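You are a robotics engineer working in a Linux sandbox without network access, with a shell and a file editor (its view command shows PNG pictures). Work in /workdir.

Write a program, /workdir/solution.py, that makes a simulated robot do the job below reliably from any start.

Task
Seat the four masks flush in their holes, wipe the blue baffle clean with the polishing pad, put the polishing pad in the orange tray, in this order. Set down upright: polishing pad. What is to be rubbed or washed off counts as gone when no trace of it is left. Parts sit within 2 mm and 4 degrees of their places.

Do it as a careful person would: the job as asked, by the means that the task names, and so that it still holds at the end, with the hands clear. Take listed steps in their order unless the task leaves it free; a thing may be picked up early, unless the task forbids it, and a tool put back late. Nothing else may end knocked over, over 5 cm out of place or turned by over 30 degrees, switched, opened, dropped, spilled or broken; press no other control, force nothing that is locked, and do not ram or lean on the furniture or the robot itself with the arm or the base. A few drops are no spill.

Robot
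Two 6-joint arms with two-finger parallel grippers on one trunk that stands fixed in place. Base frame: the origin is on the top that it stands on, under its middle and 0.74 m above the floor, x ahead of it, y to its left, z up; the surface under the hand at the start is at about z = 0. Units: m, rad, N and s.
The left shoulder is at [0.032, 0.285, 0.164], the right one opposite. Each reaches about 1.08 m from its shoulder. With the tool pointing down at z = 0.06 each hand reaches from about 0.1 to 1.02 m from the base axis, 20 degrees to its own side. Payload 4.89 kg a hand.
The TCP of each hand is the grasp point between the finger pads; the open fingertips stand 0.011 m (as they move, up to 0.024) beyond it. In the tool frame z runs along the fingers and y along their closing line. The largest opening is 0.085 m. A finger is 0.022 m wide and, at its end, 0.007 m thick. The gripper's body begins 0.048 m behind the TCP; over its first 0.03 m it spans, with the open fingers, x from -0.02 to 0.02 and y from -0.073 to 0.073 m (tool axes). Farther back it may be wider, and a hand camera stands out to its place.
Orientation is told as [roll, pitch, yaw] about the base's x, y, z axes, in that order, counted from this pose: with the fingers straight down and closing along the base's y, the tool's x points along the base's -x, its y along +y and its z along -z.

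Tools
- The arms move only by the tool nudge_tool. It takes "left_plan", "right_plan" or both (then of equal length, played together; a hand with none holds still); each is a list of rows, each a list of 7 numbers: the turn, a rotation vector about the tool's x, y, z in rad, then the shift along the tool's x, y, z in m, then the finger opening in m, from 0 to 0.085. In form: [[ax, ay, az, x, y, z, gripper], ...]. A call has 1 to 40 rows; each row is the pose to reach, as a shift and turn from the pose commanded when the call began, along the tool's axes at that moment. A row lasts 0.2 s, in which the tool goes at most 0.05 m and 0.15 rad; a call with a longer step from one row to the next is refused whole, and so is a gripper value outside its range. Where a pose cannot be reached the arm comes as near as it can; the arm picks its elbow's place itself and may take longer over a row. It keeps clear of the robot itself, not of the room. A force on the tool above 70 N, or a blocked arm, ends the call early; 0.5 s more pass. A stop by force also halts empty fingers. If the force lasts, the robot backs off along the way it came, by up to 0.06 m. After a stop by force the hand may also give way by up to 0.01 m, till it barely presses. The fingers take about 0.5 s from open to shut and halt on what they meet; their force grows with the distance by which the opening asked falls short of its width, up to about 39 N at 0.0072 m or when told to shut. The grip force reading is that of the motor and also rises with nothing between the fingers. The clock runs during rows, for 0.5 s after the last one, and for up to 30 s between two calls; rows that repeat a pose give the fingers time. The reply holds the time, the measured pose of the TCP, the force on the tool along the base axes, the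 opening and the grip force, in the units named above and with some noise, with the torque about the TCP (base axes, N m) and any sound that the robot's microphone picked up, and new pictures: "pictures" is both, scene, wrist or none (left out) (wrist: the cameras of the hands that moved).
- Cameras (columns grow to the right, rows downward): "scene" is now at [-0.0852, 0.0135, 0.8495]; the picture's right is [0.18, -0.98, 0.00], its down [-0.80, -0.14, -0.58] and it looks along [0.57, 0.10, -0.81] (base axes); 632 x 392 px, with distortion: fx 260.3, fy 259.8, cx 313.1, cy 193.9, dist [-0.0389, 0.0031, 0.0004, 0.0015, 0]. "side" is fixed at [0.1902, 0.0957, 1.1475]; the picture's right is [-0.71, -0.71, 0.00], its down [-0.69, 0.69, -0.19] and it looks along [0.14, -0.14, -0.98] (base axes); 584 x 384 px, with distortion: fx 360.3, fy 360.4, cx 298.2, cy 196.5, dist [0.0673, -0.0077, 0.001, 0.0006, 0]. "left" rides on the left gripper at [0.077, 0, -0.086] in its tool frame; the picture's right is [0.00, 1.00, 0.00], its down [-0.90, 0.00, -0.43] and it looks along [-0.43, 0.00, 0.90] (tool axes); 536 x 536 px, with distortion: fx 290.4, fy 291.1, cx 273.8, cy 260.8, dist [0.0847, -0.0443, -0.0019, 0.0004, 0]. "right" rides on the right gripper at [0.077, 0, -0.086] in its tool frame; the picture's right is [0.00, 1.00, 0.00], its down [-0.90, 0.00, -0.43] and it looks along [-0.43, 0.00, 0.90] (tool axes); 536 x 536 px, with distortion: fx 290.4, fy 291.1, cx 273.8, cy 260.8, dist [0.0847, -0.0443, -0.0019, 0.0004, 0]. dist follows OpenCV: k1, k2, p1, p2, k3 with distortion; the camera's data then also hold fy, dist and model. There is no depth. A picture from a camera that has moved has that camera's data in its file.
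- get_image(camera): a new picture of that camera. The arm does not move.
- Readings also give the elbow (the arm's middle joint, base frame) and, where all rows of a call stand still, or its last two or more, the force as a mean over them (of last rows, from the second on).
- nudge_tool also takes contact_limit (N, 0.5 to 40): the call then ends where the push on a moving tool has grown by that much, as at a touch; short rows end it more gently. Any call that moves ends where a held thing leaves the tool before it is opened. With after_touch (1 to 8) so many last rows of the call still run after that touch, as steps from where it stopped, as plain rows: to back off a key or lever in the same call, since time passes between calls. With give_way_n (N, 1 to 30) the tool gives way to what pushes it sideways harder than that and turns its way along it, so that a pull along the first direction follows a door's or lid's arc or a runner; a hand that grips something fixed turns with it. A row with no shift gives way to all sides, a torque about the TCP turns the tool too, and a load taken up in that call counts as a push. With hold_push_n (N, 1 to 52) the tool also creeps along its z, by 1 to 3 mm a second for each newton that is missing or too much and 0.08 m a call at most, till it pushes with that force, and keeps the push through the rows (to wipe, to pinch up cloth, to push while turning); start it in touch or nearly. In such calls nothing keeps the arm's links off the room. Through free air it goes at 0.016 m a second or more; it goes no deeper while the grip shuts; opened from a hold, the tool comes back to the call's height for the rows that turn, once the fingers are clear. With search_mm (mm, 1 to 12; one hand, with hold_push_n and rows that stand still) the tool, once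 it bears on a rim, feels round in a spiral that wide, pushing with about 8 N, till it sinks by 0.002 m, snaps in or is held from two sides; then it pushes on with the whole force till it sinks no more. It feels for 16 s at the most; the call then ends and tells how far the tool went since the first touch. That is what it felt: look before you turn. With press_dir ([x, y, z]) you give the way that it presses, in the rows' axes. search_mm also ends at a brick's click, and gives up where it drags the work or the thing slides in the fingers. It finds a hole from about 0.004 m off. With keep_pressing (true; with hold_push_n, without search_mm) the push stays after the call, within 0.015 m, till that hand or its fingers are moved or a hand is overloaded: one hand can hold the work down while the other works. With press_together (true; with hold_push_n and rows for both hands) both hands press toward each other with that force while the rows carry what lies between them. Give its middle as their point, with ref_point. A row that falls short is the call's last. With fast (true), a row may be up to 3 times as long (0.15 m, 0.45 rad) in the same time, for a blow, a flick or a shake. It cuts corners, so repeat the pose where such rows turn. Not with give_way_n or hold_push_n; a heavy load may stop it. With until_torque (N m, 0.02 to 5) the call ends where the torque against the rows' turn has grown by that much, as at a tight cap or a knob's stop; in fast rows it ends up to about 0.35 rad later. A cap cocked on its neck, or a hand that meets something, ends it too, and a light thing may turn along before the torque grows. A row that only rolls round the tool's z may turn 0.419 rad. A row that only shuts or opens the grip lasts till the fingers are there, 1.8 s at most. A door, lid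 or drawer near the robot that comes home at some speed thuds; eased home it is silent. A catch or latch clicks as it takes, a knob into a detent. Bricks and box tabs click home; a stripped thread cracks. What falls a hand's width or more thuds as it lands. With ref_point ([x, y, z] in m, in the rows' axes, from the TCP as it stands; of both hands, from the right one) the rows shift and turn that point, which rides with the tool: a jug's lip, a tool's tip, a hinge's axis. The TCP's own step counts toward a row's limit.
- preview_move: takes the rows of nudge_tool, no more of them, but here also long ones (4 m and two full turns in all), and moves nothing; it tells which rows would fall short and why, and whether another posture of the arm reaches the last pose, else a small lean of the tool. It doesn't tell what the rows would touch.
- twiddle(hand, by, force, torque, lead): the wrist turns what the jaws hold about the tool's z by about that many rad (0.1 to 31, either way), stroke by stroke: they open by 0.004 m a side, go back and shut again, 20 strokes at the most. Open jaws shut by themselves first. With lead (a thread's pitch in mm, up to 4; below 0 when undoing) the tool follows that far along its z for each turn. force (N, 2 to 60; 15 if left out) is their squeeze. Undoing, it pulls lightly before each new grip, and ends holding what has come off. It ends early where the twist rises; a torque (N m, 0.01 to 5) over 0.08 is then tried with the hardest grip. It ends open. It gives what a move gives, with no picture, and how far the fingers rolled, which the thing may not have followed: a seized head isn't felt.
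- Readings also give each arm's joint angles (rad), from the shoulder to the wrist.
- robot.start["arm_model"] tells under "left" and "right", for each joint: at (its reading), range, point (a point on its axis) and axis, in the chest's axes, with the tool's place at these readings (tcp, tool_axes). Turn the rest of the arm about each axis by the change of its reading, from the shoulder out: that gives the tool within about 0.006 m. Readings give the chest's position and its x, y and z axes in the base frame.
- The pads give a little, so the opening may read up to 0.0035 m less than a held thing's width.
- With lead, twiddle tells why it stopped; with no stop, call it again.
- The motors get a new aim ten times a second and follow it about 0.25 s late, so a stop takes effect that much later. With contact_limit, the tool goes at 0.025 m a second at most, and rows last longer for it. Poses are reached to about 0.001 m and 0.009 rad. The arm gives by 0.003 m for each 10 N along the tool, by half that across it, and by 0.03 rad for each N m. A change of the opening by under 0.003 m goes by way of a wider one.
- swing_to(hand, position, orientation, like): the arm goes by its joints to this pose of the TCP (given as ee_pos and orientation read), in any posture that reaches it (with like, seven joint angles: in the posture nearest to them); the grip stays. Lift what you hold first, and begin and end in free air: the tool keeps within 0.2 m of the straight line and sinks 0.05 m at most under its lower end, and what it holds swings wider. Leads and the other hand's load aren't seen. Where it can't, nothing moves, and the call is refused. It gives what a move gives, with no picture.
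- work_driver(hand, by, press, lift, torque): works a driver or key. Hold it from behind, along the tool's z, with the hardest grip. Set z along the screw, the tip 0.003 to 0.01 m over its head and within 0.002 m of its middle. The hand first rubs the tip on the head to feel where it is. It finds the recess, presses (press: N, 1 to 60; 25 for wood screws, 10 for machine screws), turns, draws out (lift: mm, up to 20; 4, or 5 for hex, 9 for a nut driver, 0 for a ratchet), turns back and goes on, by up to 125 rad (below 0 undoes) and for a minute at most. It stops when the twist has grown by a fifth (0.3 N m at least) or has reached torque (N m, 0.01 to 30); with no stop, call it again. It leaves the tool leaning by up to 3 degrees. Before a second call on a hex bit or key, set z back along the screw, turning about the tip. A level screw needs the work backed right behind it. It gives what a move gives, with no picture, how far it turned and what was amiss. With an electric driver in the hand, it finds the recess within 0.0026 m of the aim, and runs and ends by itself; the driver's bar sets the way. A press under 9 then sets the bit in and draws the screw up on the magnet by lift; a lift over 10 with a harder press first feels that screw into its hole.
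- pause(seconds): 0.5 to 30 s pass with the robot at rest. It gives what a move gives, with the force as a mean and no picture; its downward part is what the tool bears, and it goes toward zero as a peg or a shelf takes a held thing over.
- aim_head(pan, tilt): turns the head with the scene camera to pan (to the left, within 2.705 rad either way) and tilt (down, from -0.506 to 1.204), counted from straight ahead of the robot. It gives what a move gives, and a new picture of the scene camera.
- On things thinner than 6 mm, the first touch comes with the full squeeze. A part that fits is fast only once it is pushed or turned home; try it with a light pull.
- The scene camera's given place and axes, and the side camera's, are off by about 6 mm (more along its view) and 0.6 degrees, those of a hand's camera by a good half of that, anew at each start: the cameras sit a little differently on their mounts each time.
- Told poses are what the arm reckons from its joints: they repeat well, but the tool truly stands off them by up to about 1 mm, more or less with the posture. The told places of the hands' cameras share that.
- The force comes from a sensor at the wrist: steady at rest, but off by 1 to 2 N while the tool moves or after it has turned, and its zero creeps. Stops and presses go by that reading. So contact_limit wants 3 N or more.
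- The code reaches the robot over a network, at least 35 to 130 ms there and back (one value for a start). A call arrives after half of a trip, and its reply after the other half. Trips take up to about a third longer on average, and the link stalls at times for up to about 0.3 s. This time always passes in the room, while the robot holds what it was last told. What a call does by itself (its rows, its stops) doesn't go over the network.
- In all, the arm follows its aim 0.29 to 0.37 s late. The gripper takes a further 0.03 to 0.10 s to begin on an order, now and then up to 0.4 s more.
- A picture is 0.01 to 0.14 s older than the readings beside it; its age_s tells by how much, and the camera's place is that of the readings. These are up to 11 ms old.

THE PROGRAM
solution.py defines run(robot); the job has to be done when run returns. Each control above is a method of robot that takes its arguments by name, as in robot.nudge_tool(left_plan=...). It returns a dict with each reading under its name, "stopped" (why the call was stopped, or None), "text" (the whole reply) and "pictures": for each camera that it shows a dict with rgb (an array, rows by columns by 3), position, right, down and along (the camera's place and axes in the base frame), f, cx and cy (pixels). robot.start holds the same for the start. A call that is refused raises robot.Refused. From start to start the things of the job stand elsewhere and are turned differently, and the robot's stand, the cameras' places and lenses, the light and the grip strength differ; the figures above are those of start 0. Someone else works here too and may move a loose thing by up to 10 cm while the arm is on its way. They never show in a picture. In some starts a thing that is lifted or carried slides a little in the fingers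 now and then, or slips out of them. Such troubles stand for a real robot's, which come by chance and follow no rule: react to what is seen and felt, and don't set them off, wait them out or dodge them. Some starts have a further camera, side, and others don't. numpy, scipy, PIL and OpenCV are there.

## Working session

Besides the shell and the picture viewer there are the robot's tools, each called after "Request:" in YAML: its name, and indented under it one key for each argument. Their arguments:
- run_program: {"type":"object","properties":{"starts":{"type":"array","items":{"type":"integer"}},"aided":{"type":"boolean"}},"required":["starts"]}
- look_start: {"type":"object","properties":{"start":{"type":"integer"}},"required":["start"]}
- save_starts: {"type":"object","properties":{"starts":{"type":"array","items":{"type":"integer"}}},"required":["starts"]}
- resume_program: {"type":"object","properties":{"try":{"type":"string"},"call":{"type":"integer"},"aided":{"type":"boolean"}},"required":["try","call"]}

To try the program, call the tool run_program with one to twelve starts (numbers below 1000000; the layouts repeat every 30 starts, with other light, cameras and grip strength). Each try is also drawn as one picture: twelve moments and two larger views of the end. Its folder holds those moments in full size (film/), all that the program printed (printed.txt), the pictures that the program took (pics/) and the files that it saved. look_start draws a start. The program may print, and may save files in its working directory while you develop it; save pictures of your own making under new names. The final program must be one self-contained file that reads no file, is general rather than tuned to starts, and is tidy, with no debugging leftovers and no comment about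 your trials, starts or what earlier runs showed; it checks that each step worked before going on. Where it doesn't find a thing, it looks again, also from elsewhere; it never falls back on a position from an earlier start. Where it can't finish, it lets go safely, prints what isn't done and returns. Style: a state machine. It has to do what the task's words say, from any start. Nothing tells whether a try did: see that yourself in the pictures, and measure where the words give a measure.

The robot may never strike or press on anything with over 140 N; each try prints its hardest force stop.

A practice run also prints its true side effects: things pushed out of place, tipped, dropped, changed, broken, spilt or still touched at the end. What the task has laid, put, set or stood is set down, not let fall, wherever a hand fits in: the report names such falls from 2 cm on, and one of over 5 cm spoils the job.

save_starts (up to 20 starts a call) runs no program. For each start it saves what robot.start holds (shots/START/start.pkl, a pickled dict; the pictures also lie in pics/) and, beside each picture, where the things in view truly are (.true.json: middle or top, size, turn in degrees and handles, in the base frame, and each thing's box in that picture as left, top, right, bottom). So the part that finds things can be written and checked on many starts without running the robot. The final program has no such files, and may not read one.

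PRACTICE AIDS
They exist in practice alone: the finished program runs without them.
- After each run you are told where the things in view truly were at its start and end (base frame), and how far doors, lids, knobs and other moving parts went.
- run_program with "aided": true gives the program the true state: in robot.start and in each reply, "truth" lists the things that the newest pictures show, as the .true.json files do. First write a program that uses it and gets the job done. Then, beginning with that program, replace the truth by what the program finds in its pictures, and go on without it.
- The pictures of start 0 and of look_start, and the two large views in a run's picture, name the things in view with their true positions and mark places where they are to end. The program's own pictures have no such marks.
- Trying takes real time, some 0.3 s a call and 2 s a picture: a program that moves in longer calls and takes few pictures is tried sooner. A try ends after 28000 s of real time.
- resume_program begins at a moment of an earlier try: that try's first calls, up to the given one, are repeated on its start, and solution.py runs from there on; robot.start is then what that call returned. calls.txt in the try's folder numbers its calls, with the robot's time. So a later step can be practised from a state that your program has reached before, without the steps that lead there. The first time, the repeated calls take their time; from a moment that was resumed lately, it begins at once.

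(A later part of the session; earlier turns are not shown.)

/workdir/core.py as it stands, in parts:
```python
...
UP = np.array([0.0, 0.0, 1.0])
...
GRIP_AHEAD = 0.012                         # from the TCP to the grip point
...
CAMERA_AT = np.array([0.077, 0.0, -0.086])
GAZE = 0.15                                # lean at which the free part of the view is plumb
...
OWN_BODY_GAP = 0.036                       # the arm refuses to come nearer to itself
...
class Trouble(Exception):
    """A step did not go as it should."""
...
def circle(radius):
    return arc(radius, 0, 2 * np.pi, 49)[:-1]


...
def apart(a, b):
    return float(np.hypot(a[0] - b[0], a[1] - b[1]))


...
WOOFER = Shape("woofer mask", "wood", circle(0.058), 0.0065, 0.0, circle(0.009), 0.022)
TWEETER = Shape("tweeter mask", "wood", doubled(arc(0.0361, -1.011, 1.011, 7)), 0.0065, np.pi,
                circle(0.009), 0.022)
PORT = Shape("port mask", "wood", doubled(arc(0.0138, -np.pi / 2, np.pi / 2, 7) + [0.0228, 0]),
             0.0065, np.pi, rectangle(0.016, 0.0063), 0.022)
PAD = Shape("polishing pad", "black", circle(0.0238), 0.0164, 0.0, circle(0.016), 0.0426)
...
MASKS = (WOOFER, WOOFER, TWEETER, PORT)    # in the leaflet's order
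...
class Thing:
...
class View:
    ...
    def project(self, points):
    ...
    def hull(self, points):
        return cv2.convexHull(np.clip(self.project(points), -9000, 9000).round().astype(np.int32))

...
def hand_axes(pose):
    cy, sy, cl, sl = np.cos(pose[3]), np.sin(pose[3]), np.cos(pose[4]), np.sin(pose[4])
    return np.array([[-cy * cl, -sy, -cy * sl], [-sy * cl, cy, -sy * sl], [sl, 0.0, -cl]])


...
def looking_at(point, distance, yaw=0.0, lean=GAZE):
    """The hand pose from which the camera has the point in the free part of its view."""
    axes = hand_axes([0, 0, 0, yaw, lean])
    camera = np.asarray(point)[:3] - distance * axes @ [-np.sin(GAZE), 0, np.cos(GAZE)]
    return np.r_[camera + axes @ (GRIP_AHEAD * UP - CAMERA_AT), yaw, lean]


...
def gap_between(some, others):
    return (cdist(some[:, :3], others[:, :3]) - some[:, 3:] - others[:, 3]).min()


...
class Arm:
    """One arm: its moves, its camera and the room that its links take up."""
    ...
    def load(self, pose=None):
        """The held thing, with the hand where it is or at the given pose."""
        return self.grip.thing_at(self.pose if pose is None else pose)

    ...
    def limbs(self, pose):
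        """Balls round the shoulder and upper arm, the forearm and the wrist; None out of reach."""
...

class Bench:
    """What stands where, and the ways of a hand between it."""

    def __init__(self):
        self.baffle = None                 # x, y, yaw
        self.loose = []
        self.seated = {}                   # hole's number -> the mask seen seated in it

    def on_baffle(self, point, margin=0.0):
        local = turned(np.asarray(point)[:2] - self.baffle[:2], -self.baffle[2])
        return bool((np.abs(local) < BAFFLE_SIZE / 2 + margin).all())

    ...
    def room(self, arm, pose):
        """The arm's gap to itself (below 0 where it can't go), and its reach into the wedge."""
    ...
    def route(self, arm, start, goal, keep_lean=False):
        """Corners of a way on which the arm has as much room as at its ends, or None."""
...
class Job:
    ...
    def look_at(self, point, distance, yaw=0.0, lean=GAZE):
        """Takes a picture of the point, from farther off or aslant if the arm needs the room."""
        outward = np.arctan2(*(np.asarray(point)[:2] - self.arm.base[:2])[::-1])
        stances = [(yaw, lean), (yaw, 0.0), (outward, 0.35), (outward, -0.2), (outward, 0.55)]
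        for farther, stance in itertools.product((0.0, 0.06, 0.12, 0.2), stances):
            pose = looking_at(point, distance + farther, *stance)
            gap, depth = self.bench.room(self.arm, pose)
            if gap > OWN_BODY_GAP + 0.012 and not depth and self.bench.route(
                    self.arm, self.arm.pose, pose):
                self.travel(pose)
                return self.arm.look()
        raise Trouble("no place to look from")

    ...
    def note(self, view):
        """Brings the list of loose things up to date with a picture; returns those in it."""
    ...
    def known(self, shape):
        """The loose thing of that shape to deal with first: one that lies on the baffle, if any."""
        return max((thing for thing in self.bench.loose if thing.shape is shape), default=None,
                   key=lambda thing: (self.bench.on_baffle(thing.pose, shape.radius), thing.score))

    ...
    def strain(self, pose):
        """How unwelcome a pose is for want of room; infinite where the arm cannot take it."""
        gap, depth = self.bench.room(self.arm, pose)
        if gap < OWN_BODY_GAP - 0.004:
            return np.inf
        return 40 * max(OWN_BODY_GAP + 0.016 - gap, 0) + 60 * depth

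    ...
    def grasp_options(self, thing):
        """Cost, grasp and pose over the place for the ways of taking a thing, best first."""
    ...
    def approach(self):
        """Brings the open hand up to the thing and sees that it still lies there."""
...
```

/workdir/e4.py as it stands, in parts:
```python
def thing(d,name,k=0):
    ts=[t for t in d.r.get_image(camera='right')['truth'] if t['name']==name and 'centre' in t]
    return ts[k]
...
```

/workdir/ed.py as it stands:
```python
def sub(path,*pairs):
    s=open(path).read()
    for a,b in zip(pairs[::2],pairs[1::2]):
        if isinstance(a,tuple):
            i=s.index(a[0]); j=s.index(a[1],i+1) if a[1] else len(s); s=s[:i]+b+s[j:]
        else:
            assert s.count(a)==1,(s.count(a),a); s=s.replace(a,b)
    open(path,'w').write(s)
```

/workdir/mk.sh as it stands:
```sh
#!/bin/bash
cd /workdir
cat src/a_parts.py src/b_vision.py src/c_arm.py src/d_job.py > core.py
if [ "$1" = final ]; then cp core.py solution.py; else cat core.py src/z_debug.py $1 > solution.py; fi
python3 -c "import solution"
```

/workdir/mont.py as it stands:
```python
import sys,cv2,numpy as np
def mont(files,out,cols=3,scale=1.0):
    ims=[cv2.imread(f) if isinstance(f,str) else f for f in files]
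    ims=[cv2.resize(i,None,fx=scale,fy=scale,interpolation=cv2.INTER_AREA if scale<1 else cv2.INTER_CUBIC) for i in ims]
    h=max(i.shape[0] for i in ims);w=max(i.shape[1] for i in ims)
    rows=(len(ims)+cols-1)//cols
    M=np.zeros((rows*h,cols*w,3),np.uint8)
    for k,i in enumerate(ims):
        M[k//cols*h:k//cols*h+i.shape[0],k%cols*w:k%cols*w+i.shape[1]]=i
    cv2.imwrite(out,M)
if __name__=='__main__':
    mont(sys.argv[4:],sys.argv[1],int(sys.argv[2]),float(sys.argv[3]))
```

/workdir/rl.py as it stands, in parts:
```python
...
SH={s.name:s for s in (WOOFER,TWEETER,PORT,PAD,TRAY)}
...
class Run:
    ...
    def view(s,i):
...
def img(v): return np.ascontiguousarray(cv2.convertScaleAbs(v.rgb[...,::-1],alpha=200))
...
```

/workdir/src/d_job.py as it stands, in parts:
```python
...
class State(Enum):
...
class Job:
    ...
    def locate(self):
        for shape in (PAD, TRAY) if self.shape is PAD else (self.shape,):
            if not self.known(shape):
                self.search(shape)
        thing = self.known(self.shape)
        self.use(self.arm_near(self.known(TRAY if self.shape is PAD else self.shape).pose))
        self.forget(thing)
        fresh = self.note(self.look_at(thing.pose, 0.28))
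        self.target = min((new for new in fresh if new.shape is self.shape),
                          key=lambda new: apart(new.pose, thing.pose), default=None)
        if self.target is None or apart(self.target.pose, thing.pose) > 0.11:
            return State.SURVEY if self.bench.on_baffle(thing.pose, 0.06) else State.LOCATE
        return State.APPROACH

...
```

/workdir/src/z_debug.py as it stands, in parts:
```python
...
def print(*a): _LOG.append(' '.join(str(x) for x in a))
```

```bash
cd /workdir && python3 odd.py 016 | cut -c1-160 | uniq -f3 | head -50; grep -c STAND_UP runs/016*/log.txt; awk '/not where/{f=1} f' runs/016_start21/log.txt | sed 's/  */ /g' | cut -c1-200 | head -16
```

```text
== 016_start3
[244s c111 v37] CARRY right DROP port [ 202.5 -181.1 40.4] [161.1 0.1 0.2] s1.00
[261s c115 v37] ALIGN right  held port [ 329.7 -140.3 27.9] [179.6 0. 0.7] s0.93 d [ -0.3 0.2 -12.3] [-0.2 0. 0.6] TRUE [0.33, -0.14, 0.036] yaw 0.0 tilt 1
[262s c118 v39] SEAT right the port mask bears on the rim; feeling for the hole
[303s c136 v43] CHECK_GRIP right DROP polis [ 248.5 -271.6 39.2] [ -0.3 -54.3 21.8] s1.00
[303s c136 v43] CHECK_GRIP right wipe: the polishing pad has left the fingers
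[431s c194 v57] STOW right DROP polis [ 257.9 -183.5 50.4] [-45.2 -0.1 0. ] s1.00
[431s c194 v57] STOW right  held polis [ 258.1 -230.6 19.3] [-45.9 -0.1 -4. ] s0.83 d [ 0.7 -0. -9.9] [-0.7 -0. -3.6] TRUE [0.258, -0.231, 0.032] yaw 46.0 tilt 
[466s c209 v61] CHECK_ALL right  CHECK port [ 329.9 -142.2 20.7] [ 0.1 -3.7 -0.7] s0.84 d [-0.3 -2. -1.7] hi 2.8 TRUE [0.329, -0.141, 0.03] yaw 0.0 tilt 0
== 016_start6
[73s c38 v15] GRIP left grip: the fingers did not shut on the woofer mask
[282s c135 v46] CARRY right DROP port [ 237.9 -189.3 40.7] [178.4 0. 0. ] s1.00
[282s c135 v46] CARRY right carry: the port mask has left the fingers
[422s c205 v61] CHECK_GRIP right DROP polis [ 373.5 -228.8 40.5] [-79.1 61.1 9.4] s1.00
[422s c205 v61] CHECK_GRIP right wipe: the polishing pad has left the fingers
[589s c277 v77] STOW right DROP polis [ 257.2 -182.7 49.8] [-44.7 0. -0.1] s1.00
[589s c277 v77] STOW right  held polis [ 257.2 -230.8 17.9] [-43.7 0.1 -1. ] s0.80 d [ 0.1 -0.1 -11.2] [ 1. 0.1 -0.9] TRUE [0.258, -0.231, 0.031] yaw 226.0 tilt
== 016_start21
[185s c80 v28] APPROACH right the tweeter mask is not where it was seen; looking again
[340s c143 v59] GIVE_UP right Not done: a tweeter mask is not seated; a port mask is not seated; the baffle is not wiped clean; the pad is not upright in the tr
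== 016_start29
[106s c47 v18] SEAT left the woofer mask bears on the rim; feeling for the hole
[236s c105 v36] GRIP right grip: the fingers did not shut on the port mask
[271s c123 v40] CARRY right DROP port [ 236.1 -184.2 40.5] [160.1 0.1 0.4] s1.00
[271s c123 v40] CARRY right carry: the port mask met something on its way
[320s c145 v44] CARRY right DROP port [ 236.1 -190.4 40.4] [157.5 -0. -0.1] s1.00
[320s c145 v44] CARRY right carry: the port mask has left the fingers
[363s c166 v49] CARRY right DROP port [ 232.7 -190.3 41.1] [6.3 1.1 0.1] s1.00
[363s c166 v49] CARRY right carry: the port mask has left the fingers
[428s c194 v54] GRIP right grip: the fingers did not shut on the port mask
[552s c261 v68] CHECK_GRIP right DROP polis [ 310.3 -276.7 38.9] [ 47.8 -45.5 31.8] s1.00
[552s c261 v68] CHECK_GRIP right wipe: the polishing pad has left the fingers
[617s c291 v75] APPROACH right the polishing pad is not where it was seen; looking again
[697s c328 v86] STOW right DROP polis [ 259.2 -183.8 49.8] [-44.8 0. 0. ] s1.00
[697s c328 v86] STOW right  held polis [ 258.7 -231.4 17.5] [-45.2 0. -0.9] s0.83 d [ 0. 0.1 -11.3] [ 0.1 0. -1.1] TRUE [0.258, -0.231, 0.031] yaw 21.0 tilt 0
runs/016_start21/log.txt:0
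runs/016_start29/log.txt:4
runs/016_start3/log.txt:1
runs/016_start6/log.txt:4
the tweeter mask is not where it was seen; looking again
 note tweet [ 97.5 -288.6 6.4] [30.2 -0. -0. ] s1.90 | port [ 228.5 -375.9 6.4] [164.7 0. 0. ] s1.72 | polis [ 386.1 -251.1 16.4] [ 0. -0. -0.] s1.56 | orang [ 360.6 -368.8 18. ] [0. 0. 0.] s0.90
[194s cpu31 c85 v30] LOCATE right
 note port [ 228.6 -376. 6.4] [164.6 0. 0. ] s1.60 | polis [ 386.2 -251.3 16.4] [-0. 0. -0.] s1.53 | orang [ 344.7 -360.2 18. ] [9. 0. 0.] s0.59
[199s cpu34 c87 v31] LOCATE right
 note tweet [ 97.7 -288.8 6.4] [30.1 -0. -0. ] s1.92 | port [ 228.7 -376.9 3. ] [165.3 2.9 -2.4] s1.79 | polis [ 386.7 -251.3 16.4] [-0. -0. 0.] s1.67 | orang [ 363.1 -369.3 18. ] [0. 0. 0.] s0.95
 note port [ 228.5 -376.2 6.4] [164.5 0. 0. ] s1.64 | polis [ 386.3 -251.7 16.4] [ 0. 0. -0.] s1.55 | orang [ 347.1 -357.8 18. ] [18. 0. 0.] s0.56
[209s cpu39 c91 v33] LOCATE right
 note tweet [ 97.6 -288.8 6.4] [30.2 -0. -0. ] s1.91 | port [ 228.6 -376.8 3.5] [165.4 2.6 -2.7] s1.78 | polis [ 386.7 -251.2 16.4] [-0. -0. -0.] s1.64 | orang [ 362.8 -371. 18. ] [0. 0. 0.] s0.95
 note port [ 228.4 -376.3 6.4] [164.4 0. 0. ] s1.64 | polis [ 385.8 -251.4 16.5] [-0. 0. -0.] s1.51 | orang [ 348.3 -356.3 18. ] [9. 0. 0.] s0.57
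[220s cpu44 c95 v35] LOCATE right
 note tweet [ 97.4 -288.8 6.5] [30.1 -0. -0. ] s1.93 | port [ 228.5 -376.8 3. ] [165.7 1.9 -2.8] s1.80 | polis [ 386.5 -251.2 16.4] [ 0. -0. -0.] s1.64 | orang [ 362.1 -370.8 18. ] [0. 0. 0.] s0.95
 note port [ 228.1 -376.3 6.4] [164.5 0. 0. ] s1.60 | polis [ 385.7 -251.7 16.5] [ 0. 0. -0.] s1.47 | orang [ 347.6 -360. 18. ] [9. 0. 0.] s0.60
[230s cpu49 c99 v37] LOCATE right
 note tweet [ 97.6 -288.6 6.4] [30. -0. -0.] s1.92 | port [ 228.5 -376.7 2.8] [165.3 3.1 -2.5] s1.79 | polis [ 386.6 -251.1 16.4] [-0. -0. 0.] s1.63 | orang [ 361.5 -369.7 18. ] [0. 0. 0.] s0.95
 note port [ 228.8 -376. 6.4] [164.3 0. 0. ] s1.65 | polis [ 386.3 -251.3 16.4] [ 0. 0. -0.] s1.60
```

View /workdir/runs/016_start21/film.png

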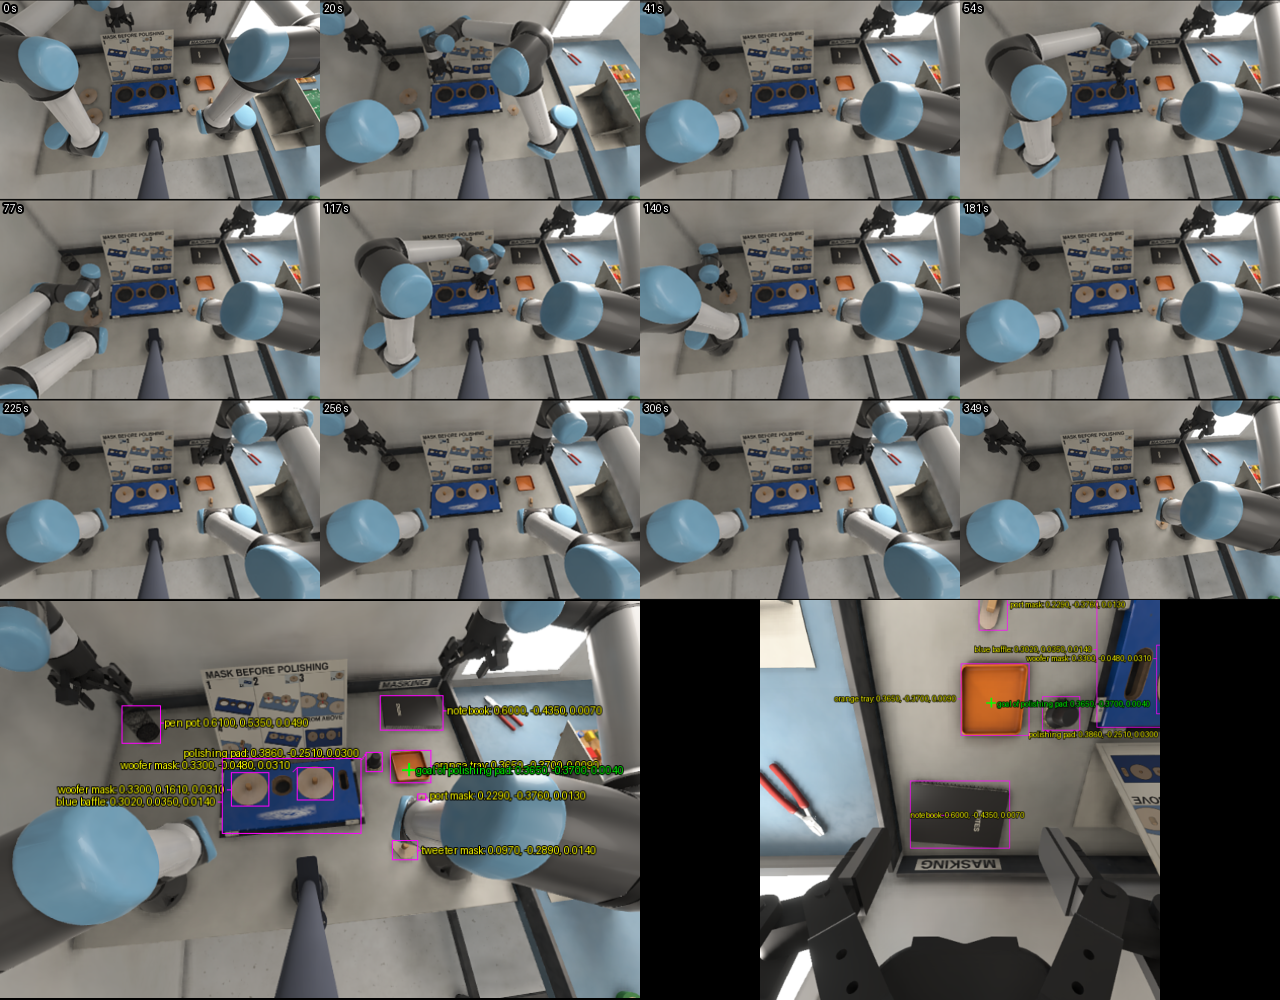

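```bash
cd /workdir && cat > t16.py <<'EOF'
from rl import *
r=Run('016_start21'); job=r.job; ims=[]
for i in (29,30,31):
    v=r.view(i); im=img(v); arm=job.arm; print(arm.pose)
    for b in arm.limbs(arm.pose)[0]:
        d=b[:3]-v.origin; a=np.cross(d,[1,0,0.01]); a/=np.linalg.norm(a); c=np.cross(d,a); c/=np.linalg.norm(c)
        cv2.polylines(im,[v.hull(b[:3]+circle(b[3])@np.array([a,c]))],True,(0,255,0))
    cv2.circle(im,tuple(v.project(np.array([.0975,-.2886,.006])).astype(int)),5,(0,0,255),2)
    ims.append(im)
mont(ims,'v/a.png',3,0.8)
job.note(r.view(29)); t=job.known(TWEETER); job.bench.seated=job.filled
for a in job.arms:
    job.arm=a; a.holes=job.holes
    for c,g,p in job.grasp_options(t)[:4]: print(a.name,round(c,2),g[:3],np.degrees(g[3:]).round(),np.round(job.bench.room(a,g),3),p[:3],np.degrees(p[3:]).round())
EOF
./mk.sh; python3 t16.py
```

```text
[ 0.247  -0.2547  0.2578  0.      0.146 ]
[ 0.1597 -0.2885  0.1773  0.      0.148 ]
[ 0.3014 -0.301   0.2922  0.002   0.149 ]
right 0.59 [ 0.0975 -0.2886  0.0251] [90. 38.] [0.054 0.   ] [0.3306 0.0566 0.0415] [60. 38.]
right 0.63 [ 0.0975 -0.2886  0.0251] [105.  38.] [0.058 0.   ] [0.3306 0.0566 0.0415] [75. 38.]
right 0.67 [ 0.0975 -0.2886  0.0252] [60. 44.] [0.052 0.   ] [0.3306 0.0566 0.0416] [30. 44.]
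right 0.71 [ 0.0975 -0.2886  0.0252] [75. 44.] [0.061 0.   ] [0.3306 0.0566 0.0416] [45. 44.]
left 0.1 [ 0.0975 -0.2886  0.0244] [-30.  25.] [0.116 0.   ] [0.3306 0.0566 0.0408] [-60.  25.]
left 0.11 [ 0.0975 -0.2886  0.0244] [-15.  25.] [0.119 0.   ] [0.3306 0.0566 0.0408] [-45.  25.]
left 0.14 [ 0.0975 -0.2886  0.0244] [-45.  25.] [0.112 0.   ] [0.3306 0.0566 0.0408] [-75.  25.]
left 0.14 [ 0.0975 -0.2886  0.0244] [ 0. 25.] [0.122 0.   ] [0.3306 0.0566 0.0408] [-30.  25.]
```

View /workdir/v/a.png

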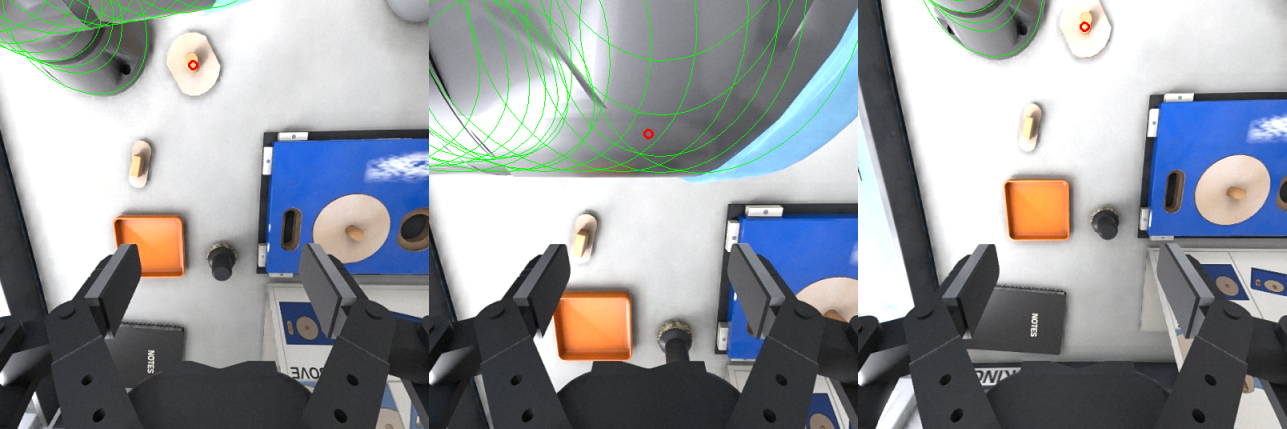

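```bash
cd /workdir && cat > e5.py <<'EOF'
from ed import sub
sub('src/c_arm.py',
'''

class Bench:''','''
    def has_sight(self, pose, point):
        """Whether the camera would see the point past the arm's own shoulder."""
        eye = pose[:3] + hand_axes(pose) @ (CAMERA_AT - GRIP_AHEAD * UP)
        cone = np.linspace(np.r_[eye, 0.0], np.r_[point[:3], 0.03], 20)[:-3]
        return gap_between(cone, self.limbs(pose)[0]) > 0


class Bench:''')
sub('src/d_job.py',
('''        stances = [(yaw, lean), (yaw, 0.0)''','''                self.travel(pose)'''),
'''        stances = [(yaw, lean), (yaw, 0.0), *((outward, aslant) for aslant in (0.35, -0.2, 0.55, 0.8))]
        for farther, stance in itertools.product((0.0, 0.06, 0.12, 0.2), stances):
            pose = looking_at(point, distance + farther, *stance)
            gap, depth = self.bench.room(self.arm, pose)
            if (gap > OWN_BODY_GAP + 0.012 and not depth and self.arm.has_sight(pose, point)
                    and self.bench.route(self.arm, self.arm.pose, pose)):
''')
EOF
python3 e5.py; ./mk.sh; cat > sweep.py <<'EOF'
import core
from rl import *
from multiprocessing import Pool
r=Run('016_start21'); job=r.job; r.view(29); job.bench.seated=job.filled={}
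for a in job.arms: a.holes=job.holes
P={}
Arm.pose=property(lambda a:P[a.name]); Arm.look=lambda a:None; Arm.can_follow=lambda a,p:True
def travel(*gs):
    for g in gs:
        if job.bench.route(job.arm,job.arm.pose,g) is None: raise Trouble('way')
        P[job.arm.name]=g
job.travel=travel
def one(a):
    name,x,y,yaw=a; sh=SH[name]; t=Thing(sh,np.array([x,y,sh.thickness,yaw,0,0])); arm=job.arm=job.arms[int(y>0)]
    if job.bench.on_baffle(t.pose,0.013+min(sh.outline.max(0))) or apart(t.pose,arm.base)<0.076+min(sh.outline.max(0)): return ' '
    job.bench.loose=[t]; job.shape=sh; job.hole=None if sh is PAD else MASKS.index(sh); P[arm.name]=arm.home
    try: job.look_at(t.pose,0.28)
    except Trouble: return 'L'
    job.target=t; job.note=lambda v:[t]
    try: job.approach()
    except Trouble: return 'R'
    if not arm.has_sight(arm.pose,t.pose): return 'S'
    return '.' if job.strain(job.grasp)<0.3 else 'o'
if __name__=='__main__':
  rng=np.random.default_rng(0); xs=np.arange(0.02,0.6,0.03); ys=np.arange(0.15,0.52,0.03); cols=[]
  with Pool(2) as p:
    for sh,s in ((WOOFER,1),(TWEETER,-1),(PORT,-1),(PAD,-1)):
        cols.append(np.array(p.map(one,[(sh.name,x,s*y,rng.uniform(0,3.14)) for x in xs for y in ys])).reshape(len(xs),-1))
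  print('y .15...0.51  woofer | tweeter | port | pad')
  for i,x in enumerate(xs): print('%.2f'%x,' | '.join(''.join(c[i]) for c in cols))
EOF
time python3 sweep.py; python3 - <<'EOF'
import json,glob,numpy as np,collections
d=collections.defaultdict(list)
for f in glob.glob('/workdir/shots/*/pics/*.true.json'):
    j=json.load(open(f)); j=j if isinstance(j,list) else j.get('things',[])
    for t in j:
        if 'centre' in t: d[t['name']].append(t['centre'][:2])
for k,v in d.items(): print(k,np.min(v,0),np.max(v,0))
EOF
```

```text
y .15...0.51  woofer | tweeter | port | pad
0.02 .....         | ......        | ..o.o.L     L | ......       
0.05 .....         | ......        | ......S     L | ......       
0.08 .....         | ......        | .....oS     L | ......       
0.11 .....         | ......        | ..o.o..     R | .......     o
0.14               | .......     . | ......oo   oo | ........   ..
0.17       .     . |    ......o... |   .......o.o. |    ..........
0.20       ....... |    .......... |   ........... |    ..........
0.23       ....... |    .......... |   ........... |    ..........
0.26       ....... |    .......... |   ........... |    ..o.......
0.29       ....... |    .......... |   ........... |    ..........
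0.32       ....... |    .......... |   ........... |    ..........
0.35       ....... |    .......... |   ........... |    ..........
0.38       ....... |    .......... |   ........... |    ..........
0.41       ....... |    .......... |   ........... |    ..........
0.44       ....... |    oo........ | ooooo........ |    oo........
0.47       ....... | oooooo....... | oooooo....... | oooooo.......
0.50 ooooooo...... | oooooo....... | ooooooo...... | oooooo.......
0.53 ooooooo...... | ooooooo...... | ooooooo...... | ooooooo......
0.56 ooooooo...... | ooooooo...... | ooooooo...... | ooooooo......
0.59 ooooooo...... | ooooooo...... | oooooooo..... | oooooo.......
woofer mask [0.184 0.32 ] [0.538 0.402]
tweeter mask [ 0.186 -0.271] [ 0.277 -0.25 ]
port mask [ 0.102 -0.403] [ 0.333 -0.224]
polishing pad [ 0.333 -0.27 ] [ 0.448 -0.229]
blue baffle [0.302 0.035] [0.302 0.035]
leaflet [ 0.534 -0.085] [0.607 0.082]
notebook [ 0.6   -0.435] [ 0.6   -0.435]
orange tray [ 0.365 -0.37 ] [ 0.365 -0.37 ]
pen pot [0.61  0.535] [0.61  0.535]
real	1m37.081s
user	2m54.235s
sys	0m0.114s
```

```bash
cd /workdir && cat > e5.py <<'EOF'
from ed import sub
sub('src/d_job.py',
'''        fresh = self.note(self.look_at(thing.pose, 0.28))
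''','''        aslant = 0.2 * (self.visits[State.LOCATE, self.hole] // 4 % 2)
        fresh = self.note(self.look_at(thing.pose, 0.28, 0.0, GAZE + aslant))
''')
EOF
python3 e5.py; ./mk.sh; cp -r src src_v017
```

```text
(no output)
```

Request:
run_program:
  starts: [30,31,32,33,34,35,36,37,38,39,40,41]
  aided: true

```text
start 30: the program ran to its end; ended at 405 s after 177 calls; force stops 0; side effects: none; picture: runs/017_start30/film.png
truly, at the start (base frame, m): woofer mask middle [0.248, 0.391, 0.014], turned -125.0 degrees; woofer mask middle [0.499, 0.35, 0.014], turned -75.0 degrees; tweeter mask middle [0.24, -0.255, 0.014], turned -55.0 degrees; port mask middle [0.242, -0.384, 0.013], turned -115.0 degrees; polishing pad middle [0.354, -0.254, 0.03], turned -96.0 degrees; blue baffle middle [0.302, 0.035, 0.014], turned -90.0 degrees; orange tray top [0.365, -0.37, 0.004], turned -90.0 degrees; leaflet middle [0.555, 0.032, 0.133], turned -87.0 degrees; orange tray middle [0.365, -0.37, 0.009], turned -90.0 degrees; notebook middle [0.6, -0.435, 0.007], turned -6.0 degrees
truly, at the end (base frame, m): woofer mask middle [0.33, -0.048, 0.031], turned -125.0 degrees; woofer mask middle [0.331, 0.162, 0.031], turned -76.0 degrees; tweeter mask middle [0.331, 0.057, 0.031], turned -90.0 degrees; port mask middle [0.331, -0.14, 0.03], turned -90.0 degrees; polishing pad middle [0.364, -0.369, 0.034], turned -126.0 degrees; blue baffle middle [0.302, 0.035, 0.014], turned -90.0 degrees; orange tray top [0.365, -0.37, 0.004], turned -90.0 degrees; orange tray middle [0.365, -0.37, 0.009], turned -90.0 degrees; pen pot middle [0.61, 0.535, 0.049], turned -90.0 degrees; notebook middle [0.6, -0.435, 0.007], turned -6.0 degrees
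Done: masks seated, baffle clean, pad upright in the tray.

start 31: the program ran to its end; ended at 455 s after 205 calls; force stops 0; side effects: none; picture: runs/017_start31/film.png
truly, at the start (base frame, m): woofer mask middle [0.211, 0.387, 0.014], turned -95.0 degrees; woofer mask middle [0.462, 0.364, 0.014], turned -83.0 degrees; tweeter mask middle [0.199, -0.26, 0.014], turned -49.0 degrees; port mask middle [0.237, -0.369, 0.013], turned -98.0 degrees; polishing pad middle [0.369, -0.239, 0.03], turned -86.0 degrees; blue baffle middle [0.302, 0.035, 0.014], turned -90.0 degrees; orange tray top [0.365, -0.37, 0.004], turned -90.0 degrees; leaflet middle [0.556, -0.005, 0.133], turned -85.0 degrees; notebook middle [0.6, -0.435, 0.007], turned -6.0 degrees; orange tray middle [0.365, -0.37, 0.009], turned -90.0 degrees
truly, at the end (base frame, m): woofer mask middle [0.33, -0.048, 0.031], turned -96.0 degrees; woofer mask middle [0.33, 0.163, 0.031], turned -82.0 degrees; tweeter mask middle [0.331, 0.057, 0.031], turned -90.0 degrees; port mask middle [0.33, -0.141, 0.03], turned -90.0 degrees; polishing pad middle [0.365, -0.367, 0.034], turned -132.0 degrees; blue baffle middle [0.302, 0.035, 0.014], turned -90.0 degrees; orange tray top [0.365, -0.37, 0.004], turned -90.0 degrees; orange tray middle [0.365, -0.37, 0.009], turned -90.0 degrees; pen pot middle [0.61, 0.535, 0.049], turned -90.0 degrees; notebook middle [0.6, -0.435, 0.007], turned -6.0 degrees
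Done: masks seated, baffle clean, pad upright in the tray.

start 32: the program ran to its end; ended at 439 s after 188 calls; force stops 0; side effects: none; picture: runs/017_start32/film.png
truly, at the start (base frame, m): woofer mask middle [0.188, 0.361, 0.014], turned -90.0 degrees; woofer mask middle [0.538, 0.321, 0.014], turned -111.0 degrees; tweeter mask middle [0.225, -0.252, 0.014], turned -57.0 degrees; port mask middle [0.118, -0.241, 0.013], turned -85.0 degrees; polishing pad middle [0.397, -0.259, 0.03], turned -103.0 degrees; blue baffle middle [0.302, 0.035, 0.014], turned -90.0 degrees; orange tray top [0.365, -0.37, 0.004], turned -90.0 degrees; leaflet middle [0.567, -0.077, 0.133], turned -92.0 degrees; orange tray middle [0.365, -0.37, 0.009], turned -90.0 degrees; notebook middle [0.6, -0.435, 0.007], turned -6.0 degrees
truly, at the end (base frame, m): woofer mask middle [0.33, -0.047, 0.031], turned -90.0 degrees; woofer mask middle [0.33, 0.163, 0.031], turned -110.0 degrees; tweeter mask middle [0.33, 0.057, 0.031], turned -90.0 degrees; port mask middle [0.329, -0.139, 0.03], turned -89.0 degrees; polishing pad middle [0.365, -0.366, 0.034], turned -147.0 degrees; blue baffle middle [0.302, 0.035, 0.014], turned -90.0 degrees; orange tray top [0.365, -0.37, 0.004], turned -90.0 degrees; orange tray middle [0.365, -0.37, 0.009], turned -90.0 degrees; pen pot middle [0.61, 0.535, 0.049], turned -90.0 degrees; notebook middle [0.6, -0.435, 0.007], turned -6.0 degrees
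Done: masks seated, baffle clean, pad upright in the tray.

start 33: the program ran to its end; ended at 404 s after 183 calls; force stops 0; side effects: none; picture: runs/017_start33/film.png
truly, at the start (base frame, m): woofer mask middle [0.191, 0.346, 0.014], turned -75.0 degrees; woofer mask middle [0.357, 0.347, 0.014], turned -89.0 degrees; tweeter mask middle [0.271, -0.252, 0.014], turned -53.0 degrees; port mask middle [0.138, -0.245, 0.013], turned -139.0 degrees; polishing pad middle [0.388, -0.253, 0.03], turned -117.0 degrees; blue baffle middle [0.302, 0.035, 0.014], turned -90.0 degrees; orange tray top [0.365, -0.37, 0.004], turned -90.0 degrees; leaflet middle [0.593, 0.066, 0.133], turned -94.0 degrees; notebook middle [0.6, -0.435, 0.007], turned -6.0 degrees; orange tray middle [0.365, -0.37, 0.009], turned -90.0 degrees
truly, at the end (base frame, m): woofer mask middle [0.33, -0.049, 0.031], turned -75.0 degrees; woofer mask middle [0.331, 0.162, 0.031], turned -89.0 degrees; tweeter mask middle [0.331, 0.057, 0.031], turned -90.0 degrees; port mask middle [0.329, -0.141, 0.03], turned -91.0 degrees; polishing pad middle [0.363, -0.37, 0.034], turned -117.0 degrees; blue baffle middle [0.302, 0.035, 0.014], turned -90.0 degrees; orange tray top [0.365, -0.37, 0.004], turned -90.0 degrees; orange tray middle [0.365, -0.37, 0.009], turned -90.0 degrees; pen pot middle [0.61, 0.535, 0.049], turned -90.0 degrees; notebook middle [0.6, -0.435, 0.007], turned -6.0 degrees
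Done: masks seated, baffle clean, pad upright in the tray.

start 34: the program ran to its end; ended at 418 s after 183 calls; force stops 0; side effects: none; picture: runs/017_start34/film.png
truly, at the start (base frame, m): woofer mask middle [0.254, 0.37, 0.014], turned -78.0 degrees; woofer mask middle [0.454, 0.361, 0.014], turned -57.0 degrees; tweeter mask middle [0.247, -0.256, 0.014], turned -50.0 degrees; port mask middle [0.195, -0.375, 0.013], turned -119.0 degrees; polishing pad middle [0.378, -0.246, 0.03], turned -90.0 degrees; blue baffle middle [0.302, 0.035, 0.014], turned -90.0 degrees; orange tray top [0.365, -0.37, 0.004], turned -90.0 degrees; notebook middle [0.6, -0.435, 0.007], turned -6.0 degrees; orange tray middle [0.365, -0.37, 0.009], turned -90.0 degrees; leaflet middle [0.57, -0.008, 0.133], turned -93.0 degrees
truly, at the end (base frame, m): woofer mask middle [0.33, -0.048, 0.031], turned -78.0 degrees; woofer mask middle [0.33, 0.163, 0.031], turned -58.0 degrees; tweeter mask middle [0.33, 0.057, 0.031], turned -90.0 degrees; port mask middle [0.33, -0.14, 0.03], turned -90.0 degrees; polishing pad middle [0.364, -0.369, 0.034], turned -91.0 degrees; blue baffle middle [0.302, 0.035, 0.014], turned -90.0 degrees; orange tray top [0.365, -0.37, 0.004], turned -90.0 degrees; orange tray middle [0.365, -0.37, 0.009], turned -90.0 degrees; pen pot middle [0.61, 0.535, 0.049], turned -90.0 degrees; notebook middle [0.6, -0.435, 0.007], turned -6.0 degrees
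Done: masks seated, baffle clean, pad upright in the tray.

start 35: the program ran to its end; ended at 401 s after 177 calls; force stops 0; side effects: none; picture: runs/017_start35/film.png
truly, at the start (base frame, m): woofer mask middle [0.21, 0.362, 0.014], turned -79.0 degrees; woofer mask middle [0.492, 0.356, 0.014], turned -102.0 degrees; tweeter mask middle [0.217, -0.259, 0.014], turned -53.0 degrees; port mask middle [0.115, -0.245, 0.013], turned -104.0 degrees; polishing pad middle [0.39, -0.236, 0.03], turned -79.0 degrees; blue baffle middle [0.302, 0.035, 0.014], turned -90.0 degrees; orange tray top [0.365, -0.37, 0.004], turned -90.0 degrees; leaflet middle [0.568, 0.014, 0.133], turned -85.0 degrees; notebook middle [0.6, -0.435, 0.007], turned -6.0 degrees; orange tray middle [0.365, -0.37, 0.009], turned -90.0 degrees; pen pot middle [0.61, 0.535, 0.049], turned -90.0 degrees
truly, at the end (base frame, m): woofer mask middle [0.33, -0.048, 0.031], turned -79.0 degrees; woofer mask middle [0.331, 0.162, 0.031], turned -102.0 degrees; tweeter mask middle [0.331, 0.057, 0.031], turned -90.0 degrees; port mask middle [0.33, -0.14, 0.03], turned -90.0 degrees; polishing pad middle [0.363, -0.369, 0.034], turned -95.0 degrees; blue baffle middle [0.302, 0.035, 0.014], turned -90.0 degrees; orange tray top [0.365, -0.37, 0.004], turned -90.0 degrees; orange tray middle [0.365, -0.37, 0.009], turned -90.0 degrees; pen pot middle [0.61, 0.535, 0.049], turned -90.0 degrees; notebook middle [0.6, -0.435, 0.007], turned -6.0 degrees
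Done: masks seated, baffle clean, pad upright in the tray.

start 36: the program ran to its end; ended at 410 s after 179 calls; force stops 0; side effects: none; picture: runs/017_start36/film.png
truly, at the start (base frame, m): woofer mask middle [0.214, 0.371, 0.014], turned -62.0 degrees; woofer mask middle [0.469, 0.378, 0.014], turned -79.0 degrees; tweeter mask middle [0.24, -0.255, 0.014], turned -55.0 degrees; port mask middle [0.212, -0.392, 0.013], turned -100.0 degrees; polishing pad middle [0.333, -0.256, 0.03], turned -91.0 degrees; blue baffle middle [0.302, 0.035, 0.014], turned -90.0 degrees; orange tray top [0.365, -0.37, 0.004], turned -90.0 degrees; leaflet middle [0.541, 0.0, 0.133], turned -89.0 degrees; notebook middle [0.6, -0.435, 0.007], turned -6.0 degrees; orange tray middle [0.365, -0.37, 0.009], turned -90.0 degrees; pen pot middle [0.61, 0.535, 0.049], turned -90.0 degrees
truly, at the end (base frame, m): woofer mask middle [0.33, -0.048, 0.031], turned -61.0 degrees; woofer mask middle [0.331, 0.162, 0.031], turned -79.0 degrees; tweeter mask middle [0.331, 0.057, 0.031], turned -90.0 degrees; port mask middle [0.33, -0.14, 0.03], turned -90.0 degrees; polishing pad middle [0.365, -0.37, 0.034], turned -135.0 degrees; blue baffle middle [0.302, 0.035, 0.014], turned -90.0 degrees; orange tray top [0.365, -0.37, 0.004], turned -90.0 degrees; orange tray middle [0.365, -0.37, 0.009], turned -90.0 degrees; pen pot middle [0.61, 0.535, 0.049], turned -90.0 degrees; notebook middle [0.6, -0.435, 0.007], turned -6.0 degrees
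Done: masks seated, baffle clean, pad upright in the tray.

start 37: the program ran to its end; ended at 400 s after 175 calls; force stops 0; side effects: none; picture: runs/017_start37/film.png
truly, at the start (base frame, m): woofer mask middle [0.256, 0.359, 0.014], turned -109.0 degrees; woofer mask middle [0.439, 0.343, 0.014], turned -117.0 degrees; tweeter mask middle [0.19, -0.251, 0.014], turned -80.0 degrees; port mask middle [0.239, -0.403, 0.013], turned -111.0 degrees; polishing pad middle [0.356, -0.26, 0.03], turned -90.0 degrees; blue baffle middle [0.302, 0.035, 0.014], turned -90.0 degrees; orange tray top [0.365, -0.37, 0.004], turned -90.0 degrees; leaflet middle [0.574, 0.031, 0.133], turned -87.0 degrees; notebook middle [0.6, -0.435, 0.007], turned -6.0 degrees; orange tray middle [0.365, -0.37, 0.009], turned -90.0 degrees
truly, at the end (base frame, m): woofer mask middle [0.33, -0.049, 0.031], turned -109.0 degrees; woofer mask middle [0.33, 0.162, 0.031], turned -117.0 degrees; tweeter mask middle [0.33, 0.057, 0.031], turned -90.0 degrees; port mask middle [0.329, -0.14, 0.03], turned -90.0 degrees; polishing pad middle [0.365, -0.37, 0.034], turned -135.0 degrees; blue baffle middle [0.302, 0.035, 0.014], turned -90.0 degrees; orange tray top [0.365, -0.37, 0.004], turned -90.0 degrees; orange tray middle [0.365, -0.37, 0.009], turned -90.0 degrees; pen pot middle [0.61, 0.535, 0.049], turned -90.0 degrees; notebook middle [0.6, -0.435, 0.007], turned -6.0 degrees
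Done: masks seated, baffle clean, pad upright in the tray.

start 38: the program ran to its end; ended at 444 s after 193 calls; force stops 0; side effects: none; picture: runs/017_start38/film.png
truly, at the start (base frame, m): woofer mask middle [0.184, 0.339, 0.014], turned -85.0 degrees; woofer mask middle [0.353, 0.348, 0.014], turned -102.0 degrees; tweeter mask middle [0.208, -0.25, 0.014], turned -58.0 degrees; port mask middle [0.246, -0.367, 0.013], turned -106.0 degrees; polishing pad middle [0.38, -0.245, 0.03], turned -83.0 degrees; blue baffle middle [0.302, 0.035, 0.014], turned -90.0 degrees; orange tray top [0.365, -0.37, 0.004], turned -90.0 degrees; notebook middle [0.6, -0.435, 0.007], turned -6.0 degrees; leaflet middle [0.578, -0.036, 0.133], turned -89.0 degrees; orange tray middle [0.365, -0.37, 0.009], turned -90.0 degrees
truly, at the end (base frame, m): woofer mask middle [0.33, -0.049, 0.031], turned -84.0 degrees; woofer mask middle [0.33, 0.162, 0.031], turned -103.0 degrees; tweeter mask middle [0.33, 0.057, 0.031], turned -90.0 degrees; port mask middle [0.246, -0.367, 0.013], turned -106.0 degrees; polishing pad middle [0.38, -0.245, 0.03], turned -83.0 degrees; blue baffle middle [0.302, 0.035, 0.014], turned -90.0 degrees; orange tray top [0.365, -0.37, 0.004], turned -90.0 degrees; orange tray middle [0.365, -0.37, 0.009], turned -90.0 degrees; pen pot middle [0.61, 0.535, 0.049], turned -90.0 degrees; notebook middle [0.6, -0.435, 0.007], turned -6.0 degrees
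Not done: a port mask is not seated; the baffle is not wiped clean; the pad is not upright in the tray

start 39: the program ran to its end; ended at 420 s after 181 calls; force stops 0; side effects: none; picture: runs/017_start39/film.png
truly, at the start (base frame, m): woofer mask middle [0.25, 0.389, 0.014], turned -79.0 degrees; woofer mask middle [0.521, 0.365, 0.014], turned -60.0 degrees; tweeter mask middle [0.237, -0.261, 0.014], turned -65.0 degrees; port mask middle [0.134, -0.241, 0.013], turned -127.0 degrees; polishing pad middle [0.422, -0.261, 0.03], turned -120.0 degrees; blue baffle middle [0.302, 0.035, 0.014], turned -90.0 degrees; orange tray top [0.365, -0.37, 0.004], turned -90.0 degrees; leaflet middle [0.596, -0.046, 0.133], turned -85.0 degrees; notebook middle [0.6, -0.435, 0.007], turned -6.0 degrees; orange tray middle [0.365, -0.37, 0.009], turned -90.0 degrees; pen pot middle [0.61, 0.535, 0.049], turned -90.0 degrees
truly, at the end (base frame, m): woofer mask middle [0.331, -0.049, 0.031], turned -78.0 degrees; woofer mask middle [0.331, 0.162, 0.031], turned -63.0 degrees; tweeter mask middle [0.33, 0.057, 0.031], turned -90.0 degrees; port mask middle [0.33, -0.14, 0.03], turned -90.0 degrees; polishing pad middle [0.369, -0.37, 0.034], turned -135.0 degrees; blue baffle middle [0.302, 0.035, 0.014], turned -90.0 degrees; orange tray top [0.365, -0.37, 0.004], turned -90.0 degrees; orange tray middle [0.365, -0.37, 0.009], turned -90.0 degrees; pen pot middle [0.61, 0.535, 0.049], turned -90.0 degrees; notebook middle [0.6, -0.435, 0.007], turned -6.0 degrees
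Done: masks seated, baffle clean, pad upright in the tray.

start 40: the program ran to its end; ended at 408 s after 177 calls; force stops 0; side effects: none; picture: runs/017_start40/film.png
truly, at the start (base frame, m): woofer mask middle [0.238, 0.373, 0.014], turned -84.0 degrees; woofer mask middle [0.483, 0.339, 0.014], turned -97.0 degrees; tweeter mask middle [0.239, -0.257, 0.014], turned -60.0 degrees; port mask middle [0.224, -0.387, 0.013], turned -102.0 degrees; polishing pad middle [0.382, -0.248, 0.03], turned -119.0 degrees; blue baffle middle [0.302, 0.035, 0.014], turned -90.0 degrees; orange tray top [0.365, -0.37, 0.004], turned -90.0 degrees; leaflet middle [0.577, -0.033, 0.133], turned -95.0 degrees; orange tray middle [0.365, -0.37, 0.009], turned -90.0 degrees; notebook middle [0.6, -0.435, 0.007], turned -6.0 degrees
truly, at the end (base frame, m): woofer mask middle [0.33, -0.048, 0.031], turned -83.0 degrees; woofer mask middle [0.33, 0.162, 0.031], turned -97.0 degrees; tweeter mask middle [0.331, 0.057, 0.031], turned -90.0 degrees; port mask middle [0.33, -0.14, 0.03], turned -90.0 degrees; polishing pad middle [0.365, -0.368, 0.034], turned -119.0 degrees; blue baffle middle [0.302, 0.035, 0.014], turned -90.0 degrees; orange tray top [0.365, -0.37, 0.004], turned -90.0 degrees; orange tray middle [0.365, -0.37, 0.009], turned -90.0 degrees; pen pot middle [0.61, 0.535, 0.049], turned -90.0 degrees; notebook middle [0.6, -0.435, 0.007], turned -6.0 degrees
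Done: masks seated, baffle clean, pad upright in the tray.

start 41: the program ran to its end; ended at 419 s after 181 calls; force stops 0; side effects: mk tray was pushed out of place; picture: runs/017_start41/film.png
truly, at the start (base frame, m): woofer mask middle [0.241, 0.394, 0.014], turned -118.0 degrees; woofer mask middle [0.483, 0.337, 0.014], turned -96.0 degrees; tweeter mask middle [0.277, -0.255, 0.014], turned -59.0 degrees; port mask middle [0.222, -0.366, 0.013], turned -92.0 degrees; polishing pad middle [0.374, -0.238, 0.03], turned -85.0 degrees; blue baffle middle [0.302, 0.035, 0.014], turned -90.0 degrees; orange tray top [0.365, -0.37, 0.004], turned -90.0 degrees; leaflet middle [0.59, 0.035, 0.133], turned -85.0 degrees; orange tray middle [0.365, -0.37, 0.009], turned -90.0 degrees; notebook middle [0.6, -0.435, 0.007], turned -6.0 degrees
truly, at the end (base frame, m): woofer mask middle [0.33, -0.049, 0.031], turned -118.0 degrees; woofer mask middle [0.33, 0.162, 0.031], turned -95.0 degrees; tweeter mask middle [0.33, 0.056, 0.031], turned -90.0 degrees; port mask middle [0.33, -0.141, 0.03], turned -91.0 degrees; polishing pad middle [0.394, -0.44, 0.034], turned -76.0 degrees; blue baffle middle [0.302, 0.035, 0.014], turned -90.0 degrees; orange tray top [0.396, -0.443, 0.004], turned -72.0 degrees; orange tray middle [0.396, -0.443, 0.009], turned -72.0 degrees; pen pot middle [0.61, 0.535, 0.049], turned -90.0 degrees; notebook middle [0.6, -0.435, 0.007], turned -6.0 degrees
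Done: masks seated, baffle clean, pad upright in the tray.
```

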